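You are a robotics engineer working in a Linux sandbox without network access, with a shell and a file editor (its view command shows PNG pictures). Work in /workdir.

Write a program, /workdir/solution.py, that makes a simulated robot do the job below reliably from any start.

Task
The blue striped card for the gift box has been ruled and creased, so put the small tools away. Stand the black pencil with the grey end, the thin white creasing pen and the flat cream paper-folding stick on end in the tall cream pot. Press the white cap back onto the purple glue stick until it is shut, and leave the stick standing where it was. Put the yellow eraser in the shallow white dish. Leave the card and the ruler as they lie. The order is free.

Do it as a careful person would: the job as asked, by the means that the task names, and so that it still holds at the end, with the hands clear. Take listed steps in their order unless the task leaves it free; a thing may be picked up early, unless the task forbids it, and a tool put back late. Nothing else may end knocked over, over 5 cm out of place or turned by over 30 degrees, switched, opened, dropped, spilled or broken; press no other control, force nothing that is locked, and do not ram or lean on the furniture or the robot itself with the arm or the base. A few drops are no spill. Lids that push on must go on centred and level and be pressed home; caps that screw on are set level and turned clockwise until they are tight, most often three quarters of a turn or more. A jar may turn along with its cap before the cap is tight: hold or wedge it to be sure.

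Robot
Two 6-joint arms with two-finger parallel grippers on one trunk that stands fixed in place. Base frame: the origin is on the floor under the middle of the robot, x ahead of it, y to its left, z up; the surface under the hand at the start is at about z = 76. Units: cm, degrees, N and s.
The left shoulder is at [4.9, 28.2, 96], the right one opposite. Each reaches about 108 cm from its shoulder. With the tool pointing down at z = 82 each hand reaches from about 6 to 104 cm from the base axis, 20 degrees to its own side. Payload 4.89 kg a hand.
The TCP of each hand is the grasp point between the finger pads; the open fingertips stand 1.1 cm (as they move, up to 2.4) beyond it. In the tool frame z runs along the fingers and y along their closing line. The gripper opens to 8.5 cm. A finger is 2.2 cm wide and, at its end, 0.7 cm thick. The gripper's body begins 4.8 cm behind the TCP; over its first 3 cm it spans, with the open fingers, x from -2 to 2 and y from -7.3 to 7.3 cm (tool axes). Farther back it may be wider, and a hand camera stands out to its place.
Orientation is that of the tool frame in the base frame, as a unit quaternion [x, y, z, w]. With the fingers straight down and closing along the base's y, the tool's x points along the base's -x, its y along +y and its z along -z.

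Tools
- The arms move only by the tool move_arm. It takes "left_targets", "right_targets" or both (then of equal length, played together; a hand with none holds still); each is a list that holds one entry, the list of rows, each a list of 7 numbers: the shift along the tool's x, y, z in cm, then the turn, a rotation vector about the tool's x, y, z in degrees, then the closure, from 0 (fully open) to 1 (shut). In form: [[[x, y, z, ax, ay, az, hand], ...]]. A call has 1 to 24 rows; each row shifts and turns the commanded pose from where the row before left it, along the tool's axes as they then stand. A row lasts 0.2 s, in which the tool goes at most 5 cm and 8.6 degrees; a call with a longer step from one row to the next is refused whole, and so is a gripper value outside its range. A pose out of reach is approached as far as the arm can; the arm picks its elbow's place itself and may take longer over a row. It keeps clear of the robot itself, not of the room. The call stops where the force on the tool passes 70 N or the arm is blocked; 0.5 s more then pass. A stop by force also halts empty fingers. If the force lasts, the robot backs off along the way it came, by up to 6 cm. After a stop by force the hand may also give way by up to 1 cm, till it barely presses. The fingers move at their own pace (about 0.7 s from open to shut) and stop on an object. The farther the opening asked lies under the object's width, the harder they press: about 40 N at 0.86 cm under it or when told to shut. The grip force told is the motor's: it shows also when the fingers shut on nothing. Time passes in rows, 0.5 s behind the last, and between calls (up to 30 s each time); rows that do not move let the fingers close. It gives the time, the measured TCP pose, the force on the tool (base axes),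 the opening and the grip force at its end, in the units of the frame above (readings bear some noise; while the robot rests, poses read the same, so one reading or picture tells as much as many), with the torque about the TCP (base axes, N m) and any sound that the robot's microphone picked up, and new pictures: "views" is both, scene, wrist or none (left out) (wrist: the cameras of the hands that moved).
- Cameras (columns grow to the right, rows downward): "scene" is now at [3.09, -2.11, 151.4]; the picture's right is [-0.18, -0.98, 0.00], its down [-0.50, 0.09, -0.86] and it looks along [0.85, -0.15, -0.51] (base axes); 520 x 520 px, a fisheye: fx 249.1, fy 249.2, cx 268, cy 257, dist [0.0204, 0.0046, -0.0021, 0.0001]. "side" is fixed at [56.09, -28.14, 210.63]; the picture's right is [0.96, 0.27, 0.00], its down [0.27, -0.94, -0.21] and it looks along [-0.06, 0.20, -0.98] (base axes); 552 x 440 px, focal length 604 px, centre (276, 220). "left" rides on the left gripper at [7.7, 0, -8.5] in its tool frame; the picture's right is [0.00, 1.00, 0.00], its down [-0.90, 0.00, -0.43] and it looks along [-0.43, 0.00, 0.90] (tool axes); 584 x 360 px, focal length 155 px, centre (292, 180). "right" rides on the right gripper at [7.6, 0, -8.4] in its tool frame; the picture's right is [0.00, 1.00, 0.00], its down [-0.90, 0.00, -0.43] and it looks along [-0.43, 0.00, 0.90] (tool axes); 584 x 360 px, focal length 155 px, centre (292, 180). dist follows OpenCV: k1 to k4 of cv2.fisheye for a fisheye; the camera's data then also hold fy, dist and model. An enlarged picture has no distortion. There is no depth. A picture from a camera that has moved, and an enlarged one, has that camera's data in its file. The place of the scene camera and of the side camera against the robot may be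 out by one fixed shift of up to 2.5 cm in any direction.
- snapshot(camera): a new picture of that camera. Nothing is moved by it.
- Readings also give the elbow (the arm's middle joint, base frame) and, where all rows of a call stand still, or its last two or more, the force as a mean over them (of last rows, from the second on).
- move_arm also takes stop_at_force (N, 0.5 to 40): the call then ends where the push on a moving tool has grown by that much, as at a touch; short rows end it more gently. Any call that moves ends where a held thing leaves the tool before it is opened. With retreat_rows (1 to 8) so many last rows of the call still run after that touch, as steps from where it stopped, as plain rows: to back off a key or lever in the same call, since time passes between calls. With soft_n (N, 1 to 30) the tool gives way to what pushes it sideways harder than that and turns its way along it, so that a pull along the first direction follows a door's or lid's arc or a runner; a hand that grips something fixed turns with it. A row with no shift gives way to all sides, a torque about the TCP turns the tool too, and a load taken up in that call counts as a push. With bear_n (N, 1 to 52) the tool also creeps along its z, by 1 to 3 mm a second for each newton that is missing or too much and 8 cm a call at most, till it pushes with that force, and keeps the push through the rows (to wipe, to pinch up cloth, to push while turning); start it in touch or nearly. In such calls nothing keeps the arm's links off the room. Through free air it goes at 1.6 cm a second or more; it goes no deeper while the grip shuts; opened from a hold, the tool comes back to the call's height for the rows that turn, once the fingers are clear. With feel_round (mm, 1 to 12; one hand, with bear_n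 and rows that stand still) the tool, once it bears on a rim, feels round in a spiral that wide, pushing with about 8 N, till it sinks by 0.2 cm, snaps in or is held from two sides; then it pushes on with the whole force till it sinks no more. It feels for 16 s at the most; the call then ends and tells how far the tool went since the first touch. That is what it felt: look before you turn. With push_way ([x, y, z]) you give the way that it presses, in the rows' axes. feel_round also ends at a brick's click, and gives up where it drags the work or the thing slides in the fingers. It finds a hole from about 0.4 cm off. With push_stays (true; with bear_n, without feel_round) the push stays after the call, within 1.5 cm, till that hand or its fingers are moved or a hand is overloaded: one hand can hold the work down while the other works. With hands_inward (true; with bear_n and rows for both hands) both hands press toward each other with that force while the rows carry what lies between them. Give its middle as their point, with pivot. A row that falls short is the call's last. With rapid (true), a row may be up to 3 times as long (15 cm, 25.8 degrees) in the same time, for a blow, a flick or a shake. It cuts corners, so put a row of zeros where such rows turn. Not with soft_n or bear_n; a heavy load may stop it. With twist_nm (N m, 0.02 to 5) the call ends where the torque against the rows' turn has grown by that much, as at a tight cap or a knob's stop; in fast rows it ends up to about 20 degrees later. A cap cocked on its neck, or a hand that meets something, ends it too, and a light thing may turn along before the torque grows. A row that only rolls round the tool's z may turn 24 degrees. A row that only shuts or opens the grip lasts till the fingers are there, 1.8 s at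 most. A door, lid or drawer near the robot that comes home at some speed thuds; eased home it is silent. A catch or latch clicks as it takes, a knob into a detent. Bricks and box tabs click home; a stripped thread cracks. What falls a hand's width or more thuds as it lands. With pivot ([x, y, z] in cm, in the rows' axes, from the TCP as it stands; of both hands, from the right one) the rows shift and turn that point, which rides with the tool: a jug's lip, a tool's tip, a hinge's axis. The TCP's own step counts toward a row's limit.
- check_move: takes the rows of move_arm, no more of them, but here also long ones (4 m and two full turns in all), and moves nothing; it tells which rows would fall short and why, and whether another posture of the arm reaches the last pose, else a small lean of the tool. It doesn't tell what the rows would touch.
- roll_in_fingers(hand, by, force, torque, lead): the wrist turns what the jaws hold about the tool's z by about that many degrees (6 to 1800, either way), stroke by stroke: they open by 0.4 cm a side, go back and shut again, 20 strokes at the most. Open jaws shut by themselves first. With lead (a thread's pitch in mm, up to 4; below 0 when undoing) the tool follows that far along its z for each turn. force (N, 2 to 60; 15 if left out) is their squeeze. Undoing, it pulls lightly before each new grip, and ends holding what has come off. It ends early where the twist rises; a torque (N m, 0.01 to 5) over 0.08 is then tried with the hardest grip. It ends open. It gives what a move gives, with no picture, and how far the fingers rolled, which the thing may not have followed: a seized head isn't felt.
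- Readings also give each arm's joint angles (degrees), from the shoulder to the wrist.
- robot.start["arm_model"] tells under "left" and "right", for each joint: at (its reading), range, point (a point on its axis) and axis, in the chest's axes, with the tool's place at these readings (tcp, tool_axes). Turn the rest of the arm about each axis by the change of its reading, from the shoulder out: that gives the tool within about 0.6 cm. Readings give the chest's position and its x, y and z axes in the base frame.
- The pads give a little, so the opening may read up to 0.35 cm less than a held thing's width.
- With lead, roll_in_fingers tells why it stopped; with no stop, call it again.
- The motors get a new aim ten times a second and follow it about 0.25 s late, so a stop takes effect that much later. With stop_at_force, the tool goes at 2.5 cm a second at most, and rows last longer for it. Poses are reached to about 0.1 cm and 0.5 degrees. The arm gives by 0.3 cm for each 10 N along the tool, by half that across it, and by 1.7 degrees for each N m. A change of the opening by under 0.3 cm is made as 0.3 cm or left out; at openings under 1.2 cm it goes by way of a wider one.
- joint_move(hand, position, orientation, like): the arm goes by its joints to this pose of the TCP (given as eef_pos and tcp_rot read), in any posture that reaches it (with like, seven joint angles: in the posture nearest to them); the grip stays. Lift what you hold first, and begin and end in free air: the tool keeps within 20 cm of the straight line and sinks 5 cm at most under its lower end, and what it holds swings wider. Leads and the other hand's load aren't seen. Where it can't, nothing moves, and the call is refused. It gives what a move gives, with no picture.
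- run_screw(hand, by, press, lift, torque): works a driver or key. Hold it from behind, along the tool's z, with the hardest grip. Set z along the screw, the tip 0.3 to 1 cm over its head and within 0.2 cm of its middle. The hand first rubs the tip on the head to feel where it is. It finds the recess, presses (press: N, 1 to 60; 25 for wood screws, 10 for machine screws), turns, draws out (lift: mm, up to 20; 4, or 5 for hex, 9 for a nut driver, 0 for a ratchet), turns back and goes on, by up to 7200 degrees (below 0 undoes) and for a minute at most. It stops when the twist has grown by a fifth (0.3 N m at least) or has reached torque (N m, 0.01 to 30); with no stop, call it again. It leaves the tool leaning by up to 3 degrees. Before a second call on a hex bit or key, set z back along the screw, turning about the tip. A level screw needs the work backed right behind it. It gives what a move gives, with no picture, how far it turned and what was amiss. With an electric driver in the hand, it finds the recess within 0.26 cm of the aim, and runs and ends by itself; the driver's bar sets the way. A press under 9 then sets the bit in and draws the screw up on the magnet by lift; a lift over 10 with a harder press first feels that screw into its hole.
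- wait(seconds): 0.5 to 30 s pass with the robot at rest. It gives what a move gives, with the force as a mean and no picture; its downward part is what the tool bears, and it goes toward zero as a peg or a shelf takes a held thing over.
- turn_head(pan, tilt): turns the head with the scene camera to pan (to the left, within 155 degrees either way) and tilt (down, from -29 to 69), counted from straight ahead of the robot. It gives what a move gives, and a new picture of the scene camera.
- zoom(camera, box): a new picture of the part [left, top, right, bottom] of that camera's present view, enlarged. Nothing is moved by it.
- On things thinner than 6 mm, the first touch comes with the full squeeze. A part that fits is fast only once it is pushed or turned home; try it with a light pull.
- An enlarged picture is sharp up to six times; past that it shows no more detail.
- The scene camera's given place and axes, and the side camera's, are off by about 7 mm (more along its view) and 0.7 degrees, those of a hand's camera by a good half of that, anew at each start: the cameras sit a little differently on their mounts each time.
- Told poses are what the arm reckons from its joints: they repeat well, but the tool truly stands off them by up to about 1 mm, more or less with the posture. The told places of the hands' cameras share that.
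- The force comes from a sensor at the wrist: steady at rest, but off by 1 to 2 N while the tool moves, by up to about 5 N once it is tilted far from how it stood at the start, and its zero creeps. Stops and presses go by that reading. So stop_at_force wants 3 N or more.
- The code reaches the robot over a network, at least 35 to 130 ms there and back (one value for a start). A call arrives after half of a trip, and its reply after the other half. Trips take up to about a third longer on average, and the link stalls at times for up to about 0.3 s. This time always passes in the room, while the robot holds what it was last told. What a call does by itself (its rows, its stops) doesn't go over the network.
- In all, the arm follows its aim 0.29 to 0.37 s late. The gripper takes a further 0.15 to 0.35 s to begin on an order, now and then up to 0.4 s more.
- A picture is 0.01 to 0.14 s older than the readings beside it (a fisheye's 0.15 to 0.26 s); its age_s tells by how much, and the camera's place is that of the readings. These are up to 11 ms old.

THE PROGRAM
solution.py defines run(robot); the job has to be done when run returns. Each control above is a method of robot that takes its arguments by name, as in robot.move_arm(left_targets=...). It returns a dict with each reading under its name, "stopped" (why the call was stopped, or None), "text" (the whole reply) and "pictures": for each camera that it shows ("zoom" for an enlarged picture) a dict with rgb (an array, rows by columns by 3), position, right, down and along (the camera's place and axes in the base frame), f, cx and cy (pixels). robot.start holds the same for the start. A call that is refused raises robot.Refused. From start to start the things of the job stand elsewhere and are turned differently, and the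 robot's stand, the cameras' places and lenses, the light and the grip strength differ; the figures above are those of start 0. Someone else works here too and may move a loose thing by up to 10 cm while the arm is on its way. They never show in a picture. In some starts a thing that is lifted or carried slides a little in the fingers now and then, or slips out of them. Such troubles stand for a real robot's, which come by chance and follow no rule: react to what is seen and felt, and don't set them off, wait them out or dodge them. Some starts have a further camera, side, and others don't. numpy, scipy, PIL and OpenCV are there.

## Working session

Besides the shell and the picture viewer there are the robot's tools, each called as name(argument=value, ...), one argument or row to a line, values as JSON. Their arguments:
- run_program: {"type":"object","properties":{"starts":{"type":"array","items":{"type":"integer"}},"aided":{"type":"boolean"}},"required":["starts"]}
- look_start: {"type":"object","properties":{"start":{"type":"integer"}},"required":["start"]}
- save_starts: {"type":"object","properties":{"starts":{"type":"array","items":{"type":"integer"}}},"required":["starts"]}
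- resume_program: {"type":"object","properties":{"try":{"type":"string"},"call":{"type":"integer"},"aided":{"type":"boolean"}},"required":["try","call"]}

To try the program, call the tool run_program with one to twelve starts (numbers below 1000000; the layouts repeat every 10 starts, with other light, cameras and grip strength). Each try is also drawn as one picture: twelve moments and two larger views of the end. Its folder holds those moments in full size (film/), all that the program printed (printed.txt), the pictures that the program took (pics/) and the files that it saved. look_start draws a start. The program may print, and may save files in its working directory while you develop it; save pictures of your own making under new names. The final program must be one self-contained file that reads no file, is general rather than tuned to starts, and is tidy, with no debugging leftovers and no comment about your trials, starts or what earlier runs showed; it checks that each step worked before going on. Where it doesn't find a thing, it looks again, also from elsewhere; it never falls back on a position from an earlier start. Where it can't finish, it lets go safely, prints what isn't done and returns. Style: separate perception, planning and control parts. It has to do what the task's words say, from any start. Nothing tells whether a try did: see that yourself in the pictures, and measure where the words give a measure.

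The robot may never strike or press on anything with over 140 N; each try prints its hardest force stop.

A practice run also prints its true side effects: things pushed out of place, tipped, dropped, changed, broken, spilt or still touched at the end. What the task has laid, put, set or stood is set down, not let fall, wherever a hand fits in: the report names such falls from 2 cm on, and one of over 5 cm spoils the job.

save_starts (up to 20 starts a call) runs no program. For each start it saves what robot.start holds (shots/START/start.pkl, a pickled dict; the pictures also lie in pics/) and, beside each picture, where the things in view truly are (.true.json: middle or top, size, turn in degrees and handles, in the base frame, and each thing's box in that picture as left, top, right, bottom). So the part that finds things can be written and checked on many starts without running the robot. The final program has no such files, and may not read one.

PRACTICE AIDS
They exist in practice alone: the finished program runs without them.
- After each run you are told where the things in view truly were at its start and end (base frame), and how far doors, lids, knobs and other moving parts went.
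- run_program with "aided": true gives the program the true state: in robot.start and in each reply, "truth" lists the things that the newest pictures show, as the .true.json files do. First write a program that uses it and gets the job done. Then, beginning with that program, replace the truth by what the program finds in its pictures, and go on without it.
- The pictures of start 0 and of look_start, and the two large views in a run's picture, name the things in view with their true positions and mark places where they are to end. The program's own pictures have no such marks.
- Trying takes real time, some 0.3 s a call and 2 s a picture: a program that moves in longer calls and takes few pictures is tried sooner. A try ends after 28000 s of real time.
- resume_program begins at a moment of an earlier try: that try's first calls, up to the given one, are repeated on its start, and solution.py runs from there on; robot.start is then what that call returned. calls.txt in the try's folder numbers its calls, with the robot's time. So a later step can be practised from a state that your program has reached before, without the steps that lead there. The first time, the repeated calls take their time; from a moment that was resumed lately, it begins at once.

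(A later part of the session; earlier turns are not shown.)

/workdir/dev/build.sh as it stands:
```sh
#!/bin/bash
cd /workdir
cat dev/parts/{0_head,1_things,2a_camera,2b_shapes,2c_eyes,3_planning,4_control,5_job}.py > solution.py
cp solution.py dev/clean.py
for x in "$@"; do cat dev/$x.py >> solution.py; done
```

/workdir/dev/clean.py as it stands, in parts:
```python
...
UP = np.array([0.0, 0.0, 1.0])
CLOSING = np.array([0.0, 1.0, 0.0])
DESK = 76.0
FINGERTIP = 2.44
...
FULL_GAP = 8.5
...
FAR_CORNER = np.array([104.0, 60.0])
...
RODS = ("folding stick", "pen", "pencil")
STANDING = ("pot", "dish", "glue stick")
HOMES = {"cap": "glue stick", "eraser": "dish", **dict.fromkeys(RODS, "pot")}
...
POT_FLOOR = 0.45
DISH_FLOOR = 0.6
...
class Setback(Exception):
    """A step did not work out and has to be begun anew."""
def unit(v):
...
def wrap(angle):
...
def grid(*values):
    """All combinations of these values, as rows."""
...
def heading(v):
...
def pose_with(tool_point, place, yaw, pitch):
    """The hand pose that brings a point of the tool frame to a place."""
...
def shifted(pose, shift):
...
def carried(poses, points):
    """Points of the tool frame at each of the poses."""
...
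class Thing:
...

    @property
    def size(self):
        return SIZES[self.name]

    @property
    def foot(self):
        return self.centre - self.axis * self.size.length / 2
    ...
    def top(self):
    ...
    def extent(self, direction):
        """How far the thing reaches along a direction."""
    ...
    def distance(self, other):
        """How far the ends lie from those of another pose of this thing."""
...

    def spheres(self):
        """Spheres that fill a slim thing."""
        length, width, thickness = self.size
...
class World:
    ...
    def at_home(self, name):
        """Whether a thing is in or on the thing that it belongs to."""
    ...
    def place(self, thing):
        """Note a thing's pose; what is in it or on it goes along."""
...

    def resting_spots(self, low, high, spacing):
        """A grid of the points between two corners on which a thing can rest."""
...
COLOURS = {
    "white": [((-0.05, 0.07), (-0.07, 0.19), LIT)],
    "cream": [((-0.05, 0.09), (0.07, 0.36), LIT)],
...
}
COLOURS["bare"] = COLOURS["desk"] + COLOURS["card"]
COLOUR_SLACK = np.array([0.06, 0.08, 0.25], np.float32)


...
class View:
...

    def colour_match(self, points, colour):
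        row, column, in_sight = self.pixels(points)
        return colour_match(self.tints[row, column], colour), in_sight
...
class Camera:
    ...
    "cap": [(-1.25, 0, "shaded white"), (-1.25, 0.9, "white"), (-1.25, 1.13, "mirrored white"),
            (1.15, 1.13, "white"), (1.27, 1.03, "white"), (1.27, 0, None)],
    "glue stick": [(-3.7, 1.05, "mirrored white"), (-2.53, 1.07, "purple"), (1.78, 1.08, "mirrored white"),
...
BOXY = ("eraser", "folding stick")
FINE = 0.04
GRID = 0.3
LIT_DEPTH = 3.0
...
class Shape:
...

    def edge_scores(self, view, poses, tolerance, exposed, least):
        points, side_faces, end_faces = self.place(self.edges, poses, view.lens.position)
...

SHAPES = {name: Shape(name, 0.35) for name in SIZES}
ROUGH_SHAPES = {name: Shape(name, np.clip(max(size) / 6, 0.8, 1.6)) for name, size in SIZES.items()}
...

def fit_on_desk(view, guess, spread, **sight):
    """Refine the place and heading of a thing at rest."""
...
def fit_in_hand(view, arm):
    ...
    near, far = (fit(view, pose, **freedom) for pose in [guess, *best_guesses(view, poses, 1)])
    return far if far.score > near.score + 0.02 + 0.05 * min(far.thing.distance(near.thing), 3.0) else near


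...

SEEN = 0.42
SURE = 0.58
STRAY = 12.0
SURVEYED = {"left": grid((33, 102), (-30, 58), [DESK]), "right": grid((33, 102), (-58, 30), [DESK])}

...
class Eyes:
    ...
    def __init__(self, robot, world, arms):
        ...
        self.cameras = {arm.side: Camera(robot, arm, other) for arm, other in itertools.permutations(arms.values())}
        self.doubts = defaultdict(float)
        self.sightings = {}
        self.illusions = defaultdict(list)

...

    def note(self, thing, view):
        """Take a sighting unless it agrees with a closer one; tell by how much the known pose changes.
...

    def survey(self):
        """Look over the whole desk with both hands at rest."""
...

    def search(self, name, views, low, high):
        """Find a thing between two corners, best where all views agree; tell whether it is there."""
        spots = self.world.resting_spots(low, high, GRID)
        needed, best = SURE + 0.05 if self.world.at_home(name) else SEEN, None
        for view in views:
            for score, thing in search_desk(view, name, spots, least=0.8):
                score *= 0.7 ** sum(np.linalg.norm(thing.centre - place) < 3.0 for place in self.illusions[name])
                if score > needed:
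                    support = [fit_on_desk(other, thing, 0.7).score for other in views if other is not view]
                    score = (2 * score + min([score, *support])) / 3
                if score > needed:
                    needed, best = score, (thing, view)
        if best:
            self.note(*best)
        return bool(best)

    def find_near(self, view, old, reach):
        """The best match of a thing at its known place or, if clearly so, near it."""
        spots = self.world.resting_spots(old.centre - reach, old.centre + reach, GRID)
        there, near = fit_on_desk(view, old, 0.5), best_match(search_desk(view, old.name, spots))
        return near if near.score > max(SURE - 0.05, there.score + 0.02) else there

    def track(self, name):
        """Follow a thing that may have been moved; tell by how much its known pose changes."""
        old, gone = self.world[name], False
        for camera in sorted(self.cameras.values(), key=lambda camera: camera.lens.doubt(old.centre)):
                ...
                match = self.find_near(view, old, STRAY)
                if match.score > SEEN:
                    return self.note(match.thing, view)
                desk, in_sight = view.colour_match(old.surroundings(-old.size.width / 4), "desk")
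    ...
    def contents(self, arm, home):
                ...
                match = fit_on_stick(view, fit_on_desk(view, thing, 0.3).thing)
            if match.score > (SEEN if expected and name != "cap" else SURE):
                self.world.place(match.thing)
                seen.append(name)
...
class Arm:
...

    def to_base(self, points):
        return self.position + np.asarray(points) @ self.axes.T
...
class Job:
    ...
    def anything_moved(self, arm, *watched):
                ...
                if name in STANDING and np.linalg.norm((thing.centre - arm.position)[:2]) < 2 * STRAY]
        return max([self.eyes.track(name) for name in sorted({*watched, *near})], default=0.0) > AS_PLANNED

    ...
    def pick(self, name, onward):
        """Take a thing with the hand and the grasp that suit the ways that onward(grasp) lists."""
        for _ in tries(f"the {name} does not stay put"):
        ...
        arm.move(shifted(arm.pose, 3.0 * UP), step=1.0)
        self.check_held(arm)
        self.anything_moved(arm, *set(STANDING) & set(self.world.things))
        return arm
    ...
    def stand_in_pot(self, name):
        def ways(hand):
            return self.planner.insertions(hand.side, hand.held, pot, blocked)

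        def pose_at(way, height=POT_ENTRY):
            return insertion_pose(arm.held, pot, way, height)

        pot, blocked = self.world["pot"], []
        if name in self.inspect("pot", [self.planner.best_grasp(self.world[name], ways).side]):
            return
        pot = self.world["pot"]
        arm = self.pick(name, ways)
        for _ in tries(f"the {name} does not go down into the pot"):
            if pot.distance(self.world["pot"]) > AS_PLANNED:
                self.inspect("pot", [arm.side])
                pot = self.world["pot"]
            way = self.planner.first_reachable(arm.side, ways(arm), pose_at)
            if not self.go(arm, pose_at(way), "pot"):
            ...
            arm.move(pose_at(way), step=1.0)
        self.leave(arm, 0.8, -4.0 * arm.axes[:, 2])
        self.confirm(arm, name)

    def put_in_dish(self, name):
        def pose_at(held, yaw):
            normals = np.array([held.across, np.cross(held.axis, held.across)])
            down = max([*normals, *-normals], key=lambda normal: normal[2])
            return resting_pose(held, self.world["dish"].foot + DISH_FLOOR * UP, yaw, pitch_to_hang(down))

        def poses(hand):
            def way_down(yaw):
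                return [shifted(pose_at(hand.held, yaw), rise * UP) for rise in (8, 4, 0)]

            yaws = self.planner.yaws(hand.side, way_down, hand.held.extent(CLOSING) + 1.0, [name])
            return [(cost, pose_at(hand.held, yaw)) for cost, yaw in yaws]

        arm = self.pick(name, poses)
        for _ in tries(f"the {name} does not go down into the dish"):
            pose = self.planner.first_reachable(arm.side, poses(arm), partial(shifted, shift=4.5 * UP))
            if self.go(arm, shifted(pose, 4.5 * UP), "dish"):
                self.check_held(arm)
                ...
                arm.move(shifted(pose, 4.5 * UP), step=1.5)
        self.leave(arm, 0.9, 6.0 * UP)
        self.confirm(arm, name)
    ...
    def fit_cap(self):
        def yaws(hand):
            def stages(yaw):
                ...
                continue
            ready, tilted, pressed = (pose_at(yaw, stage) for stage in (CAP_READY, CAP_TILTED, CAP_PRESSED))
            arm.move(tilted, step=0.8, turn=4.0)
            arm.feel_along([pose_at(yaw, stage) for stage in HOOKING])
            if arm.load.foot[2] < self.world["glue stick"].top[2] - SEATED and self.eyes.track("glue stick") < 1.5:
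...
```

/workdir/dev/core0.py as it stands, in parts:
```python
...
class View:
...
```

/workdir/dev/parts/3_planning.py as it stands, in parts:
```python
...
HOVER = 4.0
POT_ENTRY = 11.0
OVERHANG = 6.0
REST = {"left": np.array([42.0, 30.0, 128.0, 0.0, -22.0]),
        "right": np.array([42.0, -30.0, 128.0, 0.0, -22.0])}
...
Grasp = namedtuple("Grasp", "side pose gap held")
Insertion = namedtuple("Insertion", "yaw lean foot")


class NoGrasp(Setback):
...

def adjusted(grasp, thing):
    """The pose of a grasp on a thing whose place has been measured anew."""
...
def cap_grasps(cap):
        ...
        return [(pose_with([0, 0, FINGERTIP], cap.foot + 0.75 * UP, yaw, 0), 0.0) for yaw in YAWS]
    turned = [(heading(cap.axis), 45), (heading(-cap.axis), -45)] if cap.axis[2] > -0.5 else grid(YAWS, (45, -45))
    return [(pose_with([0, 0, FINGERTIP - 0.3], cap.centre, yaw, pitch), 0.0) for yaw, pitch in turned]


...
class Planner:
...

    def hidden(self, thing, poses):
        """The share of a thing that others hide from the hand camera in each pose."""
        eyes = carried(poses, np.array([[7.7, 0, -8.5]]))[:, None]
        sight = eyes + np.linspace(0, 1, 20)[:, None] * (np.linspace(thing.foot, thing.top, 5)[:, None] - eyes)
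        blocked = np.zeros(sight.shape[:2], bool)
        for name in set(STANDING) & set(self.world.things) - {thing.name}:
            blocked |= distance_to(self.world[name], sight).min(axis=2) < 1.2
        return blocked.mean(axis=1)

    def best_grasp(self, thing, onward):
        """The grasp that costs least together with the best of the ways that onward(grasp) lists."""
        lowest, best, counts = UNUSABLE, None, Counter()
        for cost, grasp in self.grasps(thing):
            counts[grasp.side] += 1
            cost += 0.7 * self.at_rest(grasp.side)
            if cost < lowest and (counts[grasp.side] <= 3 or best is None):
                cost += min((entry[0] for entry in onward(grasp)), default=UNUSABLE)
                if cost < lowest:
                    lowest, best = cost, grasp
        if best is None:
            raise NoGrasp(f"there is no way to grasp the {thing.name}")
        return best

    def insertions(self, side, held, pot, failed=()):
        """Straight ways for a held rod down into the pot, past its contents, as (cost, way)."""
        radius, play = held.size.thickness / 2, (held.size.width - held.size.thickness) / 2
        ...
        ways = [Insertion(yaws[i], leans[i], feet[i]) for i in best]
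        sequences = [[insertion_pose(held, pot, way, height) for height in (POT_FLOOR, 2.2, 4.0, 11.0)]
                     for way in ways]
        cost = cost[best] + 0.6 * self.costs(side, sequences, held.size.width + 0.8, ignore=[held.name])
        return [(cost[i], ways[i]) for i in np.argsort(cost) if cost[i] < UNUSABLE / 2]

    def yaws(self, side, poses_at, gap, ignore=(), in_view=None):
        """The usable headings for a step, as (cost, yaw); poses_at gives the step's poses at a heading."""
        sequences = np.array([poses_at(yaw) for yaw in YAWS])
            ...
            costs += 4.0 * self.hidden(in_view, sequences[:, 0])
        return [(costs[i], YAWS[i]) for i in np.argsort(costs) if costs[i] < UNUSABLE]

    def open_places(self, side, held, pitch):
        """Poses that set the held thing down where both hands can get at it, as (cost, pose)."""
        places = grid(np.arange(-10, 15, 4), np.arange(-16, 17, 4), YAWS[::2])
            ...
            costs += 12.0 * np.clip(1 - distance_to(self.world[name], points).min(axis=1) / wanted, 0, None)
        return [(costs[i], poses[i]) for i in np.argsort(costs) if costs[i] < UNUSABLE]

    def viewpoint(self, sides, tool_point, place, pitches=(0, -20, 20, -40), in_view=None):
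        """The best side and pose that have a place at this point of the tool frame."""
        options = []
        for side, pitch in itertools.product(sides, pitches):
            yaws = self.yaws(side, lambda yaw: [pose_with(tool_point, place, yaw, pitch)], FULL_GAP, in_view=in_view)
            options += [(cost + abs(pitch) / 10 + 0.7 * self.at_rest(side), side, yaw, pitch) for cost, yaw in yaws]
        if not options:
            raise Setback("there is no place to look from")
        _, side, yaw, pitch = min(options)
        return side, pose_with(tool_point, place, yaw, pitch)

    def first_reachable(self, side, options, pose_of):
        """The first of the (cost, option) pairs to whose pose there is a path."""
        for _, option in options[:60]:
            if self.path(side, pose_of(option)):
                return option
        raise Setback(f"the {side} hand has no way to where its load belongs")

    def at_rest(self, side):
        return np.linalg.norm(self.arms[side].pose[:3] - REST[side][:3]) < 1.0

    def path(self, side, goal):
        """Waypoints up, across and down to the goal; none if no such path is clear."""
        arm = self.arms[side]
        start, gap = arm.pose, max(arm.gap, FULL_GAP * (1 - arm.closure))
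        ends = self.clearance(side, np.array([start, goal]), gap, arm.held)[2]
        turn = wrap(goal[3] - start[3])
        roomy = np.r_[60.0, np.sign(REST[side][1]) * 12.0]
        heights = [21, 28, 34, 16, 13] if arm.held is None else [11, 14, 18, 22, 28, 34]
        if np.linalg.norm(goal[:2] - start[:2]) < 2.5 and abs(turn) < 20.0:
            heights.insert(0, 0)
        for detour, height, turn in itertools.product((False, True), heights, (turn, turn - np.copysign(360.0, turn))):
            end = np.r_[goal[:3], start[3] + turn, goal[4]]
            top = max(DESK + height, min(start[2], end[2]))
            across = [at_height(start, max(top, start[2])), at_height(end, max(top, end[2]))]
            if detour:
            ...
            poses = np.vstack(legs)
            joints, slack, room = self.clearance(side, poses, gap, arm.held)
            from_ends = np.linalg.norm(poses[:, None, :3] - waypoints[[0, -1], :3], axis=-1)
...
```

```bash
cd /workdir/dev && cat > ed.py <<'EOF'
def sub(part,old,new,count=1):
    import glob
    f=glob.glob(f'/workdir/dev/parts/{part}_*.py')[0]; s=open(f).read()
    assert s.count(old)==count,(part,s.count(old),old)
    open(f,'w').write(s.replace(old,new))
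def between(part,a,b,new):
    import glob
    f=glob.glob(f'/workdir/dev/parts/{part}_*.py')[0]; s=open(f).read()
    assert s.count(a)==1,(part,s.count(a),a); i=s.index(a); j=s.index(b,i+len(a)) if b else len(s)
    open(f,'w').write(s[:i]+new+s[j:])
EOF
cp -r parts parts_v1; python - <<'EOF'
from ed import *
# things
sub('1','''    def spheres(self):
        """Spheres that fill a slim thing."""''','''    def hides(self, points, eye, margin=0.0):
        """Whether this standing thing is in the way from the points to an eye."""
        depth, to_eye = self.top[2] - points[..., 2], eye - points
        offset, run = (self.centre - points)[..., :2], to_eye[..., :2] / np.maximum(to_eye[..., 2:], 0.1)
        rise = np.clip((offset * run).sum(axis=-1) / ((run * run).sum(axis=-1) + 1e-9), 0, np.maximum(depth, 0))
        return (depth > 0) & (np.linalg.norm(offset - rise[..., None] * run, axis=-1) < self.size.width / 2 + margin)

    def spheres(self):
        """Spheres that fill a slim thing."""''')
between('1','    def resting_spots(',None,'''    def screens(self, name):
        """The tall things that may hide this one."""
        return [self[other] for other in ("pot", "glue stick") if other != name and other in self.things]

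    def resting_spots(self, low, high, spacing, name=None):
        """A grid of the points between two corners on which a thing can rest."""
        low, high = np.maximum(low[:2], self.corner + 1.0), np.minimum(high[:2], FAR_CORNER)
        spots = grid(np.arange(low[0], high[0], spacing), np.arange(low[1], high[1], spacing), [DESK])
        if "dish" in self.things and name in HOMES:
            spots[np.linalg.norm(spots - self["dish"].foot, axis=1) < 3.5, 2] += DISH_FLOOR
        return spots


''')
# camera
sub('2a','''COLOURS["bare"] = COLOURS["desk"] + COLOURS["card"]
''','''COLOURS["bare"] = COLOURS["desk"] + COLOURS["card"]
COLOURS["any white"] = COLOURS["white"] + COLOURS["shaded white"]
''')
# shapes
sub('2b','''(1.15, 1.13, "white"), (1.27, 1.03, "white"), (1.27, 0, None)],''','''(1.15, 1.13, "any white"), (1.27, 1.03, "any white"), (1.27, 0, None)],''')
between('2b','    def edge_scores(','SHAPES = {name: Shape(name, 0.35)','''    def edge_scores(self, view, poses, tolerance, exposed, least, screens):
        points, side_faces, end_faces = self.place(self.edges, poses, view.lens.position)
        match, in_sight = view.edge_match(points, self.place(self.onward, poses, view.lens.position)[0], tolerance)
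        facing = (side_faces | end_faces) & exposed(points)
        seen = (facing & in_sight & view.past(screens, points)).astype(np.float32)
        expected = np.maximum(np.maximum(seen.sum(axis=1), least * facing.sum(axis=1)), 0.2 * len(self.edges))
        weakest_stretch = (((match * seen) @ self.stretches + 1) / (seen @ self.stretches + 1)).min(axis=1)
        return (match * seen).sum(axis=1) / expected * np.minimum(0.6 + weakest_stretch, 1.0)

    def colour_scores(self, view, poses, exposed, screens):
        logs, weights = 0.0, 1e-6
        for colour, samples in self.patches.items():
            points, side_faces, end_faces = self.place(samples, poses, view.lens.position)
            match, in_sight = view.colour_match(points, colour)
            seen = np.where(samples[:, 4], end_faces, side_faces) & exposed(points)
            seen &= in_sight & view.past(screens, points)
            count = seen.sum(axis=1)
            logs = logs + np.sqrt(count) * np.log(0.1 + 0.9 * (match * seen).sum(axis=1) / np.maximum(count, 1))
            weights = weights + np.sqrt(count)
        return np.exp(logs / weights)

    def scores(self, view, poses, tolerance, exposed=lambda points: True, least=0.6, screens=()):
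        """How well each pose suits the view, from 0 to 1.

        Only points that are exposed count. The score falls where under `least` of these is in sight
        past the screens, and for a rod that is seen end on.
        """
        scores = (self.edge_scores(view, poses, tolerance, exposed, least, screens)
                  * self.colour_scores(view, poses, exposed, screens))
        broadside = np.linalg.norm(np.cross(poses.axis, unit(view.lens.position - poses.centre)), axis=1)
        return scores * np.minimum(broadside / 0.33, 1.0) if self.name in RODS else scores


''')
sub('2a','''    def colour_match(self, points, colour):
''','''    def past(self, screens, points):
        """Whether points show past these standing things."""
        return ~np.any([screen.hides(points, self.lens.position, 0.2) for screen in screens], axis=0)

    def colour_match(self, points, colour):
''')
sub('2b','''    return far if far.score > near.score + 0.02 + 0.05 * min(far.thing.distance(near.thing), 3.0) else near
''','''    return far if outweighs(far, near) else near
''')
sub('2b','''def fit_on_desk(''','''def outweighs(elsewhere, expected):
    """Whether a match is good enough, and enough better than the one at the expected pose, to be believed."""
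    if elsewhere.score < SURE - 0.05:
        return False
    return elsewhere.score > expected.score + 0.02 + 0.04 * min(elsewhere.thing.distance(expected.thing), 3.0)


def fit_on_desk(''')
sub('2b','''FINE = 0.04
''','''SEEN = 0.42
SURE = 0.58
FINE = 0.04
''')
sub('2c','''SEEN = 0.42
SURE = 0.58
''','')
sub('2c','''        self.doubts = defaultdict(float)
''','''        self.doubts = defaultdict(float)
        self.certainties = defaultdict(float)
''')
between('2c','    def note(','    def survey(','''    def note(self, match, view):
        """Take a sighting unless it agrees with a closer one; tell by how much the known pose changes.

        A camera errs alike each time it looks from one place, so its last sighting from there shows small moves.
        """
        thing = match.thing
        old, doubt = self.world.things.get(thing.name), view.lens.doubt(thing.centre)
        change, tolerance = np.inf if old is None else old.distance(thing), doubt + self.doubts[thing.name]
        viewpoint = (thing.name, *view.lens.position.round())
        if viewpoint in self.sightings:
            tolerance *= 2 * (self.sightings[viewpoint].distance(thing) < 0.8)
        self.sightings[viewpoint] = thing
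        if change < tolerance and doubt > self.doubts[thing.name] + 0.25:
            return 0.0
        self.world.place(thing)
        self.doubts[thing.name], self.certainties[thing.name] = doubt, match.score
        return change

''')
between('2c','    def search(','    def track(','''    def search(self, name, views, low, high):
        """Find a thing between two corners, best where all views agree; tell whether it is there."""
        spots, screens = self.world.resting_spots(low, high, GRID, name), self.world.screens(name)
        needed, best = SURE + 0.05 if self.world.at_home(name) else SEEN, None
        for view in views:
            for score, thing in search_desk(view, name, spots, least=0.8, screens=screens):
                score *= 0.7 ** sum(np.linalg.norm(thing.centre - place) < 3.0 for place in self.illusions[name])
                if score > needed:
                    support = [fit_on_desk(other, thing, 0.7).score for other in views if other is not view]
                    score = (2 * score + min([score, *support])) / 3
                if score > needed:
                    needed, best = score, (Match(score, thing), view)
        if best:
            self.note(*best)
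        return bool(best)

    def find_near(self, view, old, reach):
        """The best match of a thing at its known place or, if clearly so, near it."""
        spots = self.world.resting_spots(old.centre - reach, old.centre + reach, GRID, old.name)
        screens = self.world.screens(old.name)
        there = fit_on_desk(view, old, 0.5, screens=screens)
        near = best_match(search_desk(view, old.name, spots, screens=screens))
        return near if outweighs(near, there) else there

''')
sub('2c','return self.note(match.thing, view)','return self.note(match, view)',2)
sub('2c','''        if match.score > SEEN:
            arm.held =''','''        if match.score > SEEN + 0.1 * min(match.thing.distance(arm.load), 1.0):
            arm.held =''')
sub('2c','''            if match.score > (SEEN if expected and name != "cap" else SURE):
''','''            elsewhere = self.certainties[name] * (name in self.world.things and not expected)
            if match.score > (SEEN if expected and name != "cap" else max(SURE, elsewhere)):
''')
# planning
sub('3','''Insertion = namedtuple("Insertion", "yaw lean foot")
''','''Insertion = namedtuple("Insertion", "yaw lean foot")
Option = namedtuple("Option", "cost pose insertion", defaults=[None])
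''')
between('3','    def hidden(','    def insertions(','''    def hidden(self, thing, poses):
        """The share of a thing that others hide from the hand camera in each pose."""
        eyes, points = carried(poses, np.array([[7.7, 0, -8.5]])), np.linspace(thing.foot, thing.top, 5)
        blocked = np.zeros((len(poses), len(points)), bool)
        for name in set(STANDING) & set(self.world.things) - {thing.name}:
            blocked |= self.world[name].hides(points, eyes, 1.0)
        return blocked.mean(axis=1)

    def best_grasp(self, thing, onward):
        """The grasp that costs least together with the best of the options that onward(grasp) lists."""
        lowest, best, counts = UNUSABLE, None, Counter()
        for cost, grasp in self.grasps(thing):
            counts[grasp.side] += 1
            cost += 0.7 * self.at_rest(grasp.side)
            raised = grasp._replace(pose=shifted(grasp.pose, HOVER * UP))
            if cost < lowest and counts[grasp.side] <= (3 if best else 10) and self.can_go(grasp.side, raised.pose):
                with suppress(Setback):
                    cost += self.first_reachable(raised, onward(raised)).cost
                    if cost < lowest:
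                        lowest, best = cost, grasp
        if best is None:
            raise NoGrasp(f"there is no way to grasp the {thing.name}")
        return best

''')
sub('3','''        """Straight ways for a held rod down into the pot, past its contents, as (cost, way)."""''','''        """The options for a held rod to go straight down into the pot, past its contents."""''')
sub('3','''for height in (POT_FLOOR, 2.2, 4.0, 11.0)]''','''for height in (POT_ENTRY, 4.0, 2.2, POT_FLOOR)]''')
sub('3','''        return [(cost[i], ways[i]) for i in np.argsort(cost) if cost[i] < UNUSABLE / 2]''','''        return [Option(cost[i], sequences[i][0], ways[i]) for i in np.argsort(cost) if cost[i] < UNUSABLE / 2]''')
sub('3','''    def yaws(self, side, poses_at, gap, ignore=(), in_view=None):
        """The usable headings for a step, as (cost, yaw); poses_at gives the step's poses at a heading."""''','''    def headings(self, side, poses_at, gap, ignore=(), in_view=None):
        """The options to begin a step that may have any heading; poses_at gives its poses at one."""''')
sub('3','''        return [(costs[i], YAWS[i]) for i in np.argsort(costs) if costs[i] < UNUSABLE]''','''        return [Option(costs[i], sequences[i, 0]) for i in np.argsort(costs) if costs[i] < UNUSABLE]''')
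sub('3','''        """Poses that set the held thing down where both hands can get at it, as (cost, pose)."""''','''        """The options to hold a thing above a place where both hands can get at it."""''')
sub('3','''        return [(costs[i], poses[i]) for i in np.argsort(costs) if costs[i] < UNUSABLE]''','''        return [Option(costs[i], shifted(poses[i], HOVER * UP)) for i in np.argsort(costs) if costs[i] < UNUSABLE]''')
between('3','    def viewpoint(','        roomy =','''    def viewpoint(self, sides, tool_point, place, pitches=(0, -20, 20, -40), in_view=None):
        """The best side and pose that have a place at this point of the tool frame."""
        choices = []
        for side, pitch in itertools.product(sides, pitches):
            options = self.headings(side, lambda yaw: [pose_with(tool_point, place, yaw, pitch)], FULL_GAP, (), in_view)
            choices += [(cost + abs(pitch) / 10 + 0.7 * self.at_rest(side), side, pose) for cost, pose, _ in options[:6]]
        for _, side, pose in sorted(choices, key=lambda choice: choice[0]):
            if self.can_go(side, pose):
                return side, pose
        raise Setback("there is no place to look from")

    def first_reachable(self, hand, options):
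        """The first of the options to whose pose the hand has a path; a few headings are tried, each once."""
        tried = set()
        for option in options:
            if option.pose[3] not in tried and len(tried) < 10 and self.path(hand, option.pose):
                return option
            tried.add(option.pose[3])
        raise Setback(f"the {hand.side} hand has no way to where its load belongs")

    def at_rest(self, side):
        return np.linalg.norm(self.arms[side].pose[:3] - REST[side][:3]) < 1.0

    def can_go(self, side, goal):
        """Whether a hand has a path to a goal; an empty one may go by way of its resting place."""
        arm = self.arms[side]
        hands = [arm] if arm.held else [arm, Grasp(side, REST[side], FULL_GAP, None)]
        return any(self.path(hand, goal) for hand in hands)

    def path(self, hand, goal):
        """Waypoints up, across and down to the goal; none if no such path is clear."""
        side, start, gap = hand.side, hand.pose, hand.gap if hand.held else FULL_GAP
        ends = self.clearance(side, np.array([start, goal]), gap, hand.held)[2]
        turn = wrap(goal[3] - start[3])
''')
sub('3','if arm.held is None else [11','if hand.held is None else [11')
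sub('3','self.clearance(side, poses, gap, arm.held)','self.clearance(side, poses, gap, hand.held)')
EOF
grep -n "planner\." parts/5_job.py
```

```text
74:        if arm.held is None and not self.planner.path(arm.side, goal):
76:        path = self.planner.path(arm.side, goal)
92:        if self.planner.at_rest(arm.side):
94:        path = self.planner.path(arm.side, REST[arm.side])
97:        if not self.planner.at_rest(arm.side):
116:                    side, pose = self.planner.viewpoint(self.arms, VIEWPOINTS["desk"], spot, pitches=[15])
124:            side, pose = self.planner.viewpoint(sides, VIEWPOINTS[home], thing.centre, in_view=thing)
135:            grasp = self.grasp = self.planner.best_grasp(self.world[name], onward)
187:            self.planner.failed_grasps.append(self.grasp)
204:            return self.planner.open_places(hand.side, hand.held, hand.pose[4] * (-1 if name == "cap" else 1))
207:        pose = self.planner.first_reachable(arm.side, places(arm), partial(shifted, shift=HOVER * UP))
215:            return self.planner.insertions(hand.side, hand.held, pot, blocked)
221:        if name in self.inspect("pot", [self.planner.best_grasp(self.world[name], ways).side]):
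229:            way = self.planner.first_reachable(arm.side, ways(arm), pose_at)
254:            yaws = self.planner.yaws(hand.side, way_down, hand.held.extent(CLOSING) + 1.0, [name])
259:            pose = self.planner.first_reachable(arm.side, poses(arm), partial(shifted, shift=4.5 * UP))
282:            return self.planner.yaws(hand.side, stages, 4.0, ["cap", "glue stick"], stick)
289:            yaw = self.planner.first_reachable(arm.side, yaws(arm), pose_at)
313:            side, pose = self.planner.viewpoint(sides, (0, 0, FINGERTIP + HOVER), stick.top, [0], stick)
```

```bash
cd /workdir/dev && python - <<'EOF'
from ed import *
between('3','    def can_go(','        ends = self','''    def can_go(self, side, goal, gap=FULL_GAP):
        """Whether a hand has a path to a goal; an empty one may go by way of its resting place."""
        arm = self.arms[side]
        hands = [arm] if arm.held else [Grasp(side, start, gap, None) for start in (arm.pose, REST[side])]
        return any(self.path(hand, goal) for hand in hands)

    def path(self, hand, goal):
        """Waypoints up, across and down to the goal; none if no such path is clear."""
        side, start, gap = hand.side, hand.pose, hand.gap
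''')
sub('3','''            raised = grasp._replace(pose=shifted(grasp.pose, HOVER * UP))
            if cost < lowest and counts[grasp.side] <= (3 if best else 10) and self.can_go(grasp.side, raised.pose):
''','''            raised = grasp._replace(pose=shifted(grasp.pose, HOVER * UP))
            worth_trying = cost < lowest and counts[grasp.side] <= (3 if best else 10)
            if worth_trying and self.can_go(grasp.side, raised.pose, grasp.gap):
''')
sub('3','''    turned = [(heading(cap.axis), 45), (heading(-cap.axis), -45)] if cap.axis[2] > -0.5 else grid(YAWS, (45, -45))
    return [(pose_with([0, 0, FINGERTIP - 0.3], cap.centre, yaw, pitch), 0.0) for yaw, pitch in turned]
''','''    along, against = heading(cap.axis), heading(-cap.axis)
    ways = [(along, 45), (against, -45), (along, 0), (against, 0)] if cap.axis[2] > -0.5 else grid(YAWS, (45, -45, 0))
    return [(pose_with([0, 0, FINGERTIP - 0.3], cap.centre, yaw, pitch), 30.0 * (pitch == 0)) for yaw, pitch in ways]
''')
sub('4','''    def to_base(self, points):''','''    @property
    def hand(self):
        """The hand as it sets out on a path, with the fingers as wide as they are about to be."""
        return Grasp(self.side, self.pose, self.gap if self.held else FULL_GAP * (1 - self.closure), self.held)

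    def to_base(self, points):''')
sub('3','hands = [arm] if arm.held','hands = [arm.hand] if arm.held')
sub('5','self.planner.path(arm.side, goal)','self.planner.path(arm.hand, goal)',2)
sub('5','self.planner.path(arm.side, REST','self.planner.path(arm.hand, REST')
sub('5','''for name in sorted({*watched, *near})]''','''for name in dict.fromkeys([*near, *watched])]''')
sub('5','''        pose = self.planner.first_reachable(arm.side, places(arm), partial(shifted, shift=HOVER * UP))
        self.go(arm, shifted(pose, HOVER * UP))
        if self.lower(arm, pose) > 1.0:''','''        above = self.planner.first_reachable(arm.hand, places(arm.hand)).pose
        self.go(arm, above)
        if self.lower(arm, shifted(above, -HOVER * UP)) > 1.0:''')
sub('5','''        def pose_at(way, height=POT_ENTRY):
            return insertion_pose(arm.held, pot, way, height)

''','')
between('5','            way = self.planner.first_reachable','        self.leave(arm, 0.8','''            _, above, way = self.planner.first_reachable(arm.hand, ways(arm.hand))
            if not self.go(arm, above, "pot"):
                continue
            self.check_held(arm)
            pose_at = partial(insertion_pose, arm.held, pot, way)
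            if not arm.move(pose_at(POT_ENTRY - 1.0), pose_at(POT_FLOOR + 0.9), step=0.4, touch=3.0):
                arm.move(pose_at(POT_FLOOR - 1.0), step=0.15, touch=3.0)
            self.check_held(arm, look=False)
            if self.eyes.track("pot") < 1.5:
                if arm.position[2] < pose_at(POT_FLOOR + 1.3)[2]:
                    break
                blocked.append(way)
            arm.move(pose_at(POT_ENTRY), step=1.0)
''')
between('5','    def put_in_dish(','        self.leave(arm, 0.9','''    def put_in_dish(self, name):
        def ways(hand):
            def way_down(yaw):
                pose = laying_pose(hand.held, self.world["dish"].foot + DISH_FLOOR * UP, yaw)
                return [shifted(pose, rise * UP) for rise in (DISH_ENTRY, 0)]

            return self.planner.headings(hand.side, way_down, hand.held.extent(CLOSING) + 1.0, [name])

        arm = self.pick(name, ways)
        for _ in tries(f"the {name} does not go down into the dish"):
            above = self.planner.first_reachable(arm.hand, ways(arm.hand)).pose
            if self.go(arm, above, "dish"):
                self.check_held(arm)
                if self.lower(arm, shifted(above, -DISH_ENTRY * UP)) < 1.5 and self.eyes.track("dish") < 2.0:
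                    break
                arm.move(above, step=1.5)
''')
sub('3','''def adjusted(''','''def laying_pose(held, spot, yaw):
    """The hand pose in which a held block lies flat on a spot."""
    normals = np.array([held.across, np.cross(held.axis, held.across)])
    down = max([*normals, *-normals], key=lambda normal: normal[2])
    return resting_pose(held, spot, yaw, pitch_to_hang(down))


def adjusted(''')
sub('3','POT_ENTRY = 11.0\n','POT_ENTRY = 11.0\nDISH_ENTRY = 4.5\n')
between('5','        def yaws(hand):','            self.check_held(arm)\n            if self.eyes.measure','''        def ways(hand):
            def stages(yaw):
                return [capping_pose(hand.held, stick, yaw, *stage) for stage in (CAP_READY, *HOOKING, CAP_PRESSED)]

            stick = self.world["glue stick"]
            return self.planner.headings(hand.side, stages, 4.0, ["cap", "glue stick"], stick)

        def pose_at(stage):
            return capping_pose(arm.held, self.world["glue stick"], above[3], *stage)

        arm = self.pick("cap", ways)
        for _ in tries("the cap does not go onto the glue stick"):
            above = self.planner.first_reachable(arm.hand, ways(arm.hand)).pose
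            if not self.go(arm, above, "glue stick"):
                continue
''')
sub('5','''(pose_at(yaw, stage) for stage in (CAP_READY, CAP_TILTED, CAP_PRESSED))''','''map(pose_at, (CAP_READY, CAP_TILTED, CAP_PRESSED))''')
sub('5','[pose_at(yaw, stage) for stage in HOOKING]','[pose_at(stage) for stage in HOOKING]')
sub('5','''that suit the ways that onward''','''that suit the options that onward''')
EOF
./build.sh spy; export OMP_NUM_THREADS=1 OPENBLAS_NUM_THREADS=1; (timeout 560 python fake.py 13 20 25 46 52 59 0 1 2 3 4 5 > f1.txt 2>&1 & timeout 560 python fake.py 60 63 68 72 79 80 87 6 7 8 9 10 > f2.txt 2>&1; wait); cat f1.txt f2.txt | cut -c1-400
```

```text
13 LEFT [] swings 1 {}
5 LEFT [('cap', [91.0, 30.0], 1, [92.0, 9.0])] swings 0 {}
12 [233.78333333  15.8579508 ] [266.2         28.06975199]
63 LEFT [('cap', [58.0, -17.0], 1, [91.0, -4.0])] swings 0 {}
12 [224.63333333  14.77531011] [292.6        44.7690909]
```

```bash
cd /workdir/dev && cat > rep.py <<'EOF'
# short report on runs: setbacks, accepted big errors, stops
import sys,glob,re
for d in sorted(glob.glob(f'/workdir/runs/{sys.argv[1]}*')):
    L=open(d+'/printed.txt').read().splitlines(); out=[]; last=''
    for l in L:
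        m=re.match(r'\s*(\d+)\s+([\d.]+)\s+(.*)',l)
        if not m:
            if l.strip(): out.append(f'@{last} '+l.strip()[:150])
            continue
        last,t,s=m.groups()
        if s.startswith(('bring_out','press_cap','JOINT','scan')): out.append(f'@{last} '+s[:24])
        if s.startswith('HEARD'): out.append(f'@{last} '+s[15:-2])
        k=re.match(r'(track|measure) (.*) -> ([\d.]+|inf)',s)
        if k and float(k[3])>1.5: out.append(f'@{last} {k[1]} {k[2]} {k[3]}')
        k=re.match(r'(find_near|fit_in_hand|search_pot|fit_on_stick)\s+-> ([\d.]+) <([a-z ]+) .*err \[(.*?)\]',s)
        if k:
            e=sum(float(v)**2 for v in k[4].split())**.5; sc=float(k[2])
            if k[1]=='fit_in_hand' and (sc<.45 or e>.5) or k[1]=='find_near' and sc>.42 and e>1.5 or k[1]=='search_pot' and sc>.56 and e>2.5: out.append(f'@{last} [{k[1]} {k[3]} {sc} e{e:.1f}]')
        if s.startswith('END'): out.append(f'T={t} {s[4:]}')
    print(d.split('/')[-1],'|',' | '.join(out))
EOF
python rep.py 013_start120
```

```text
013_start120 | @60 snap | T=305.7 cpu 76
```

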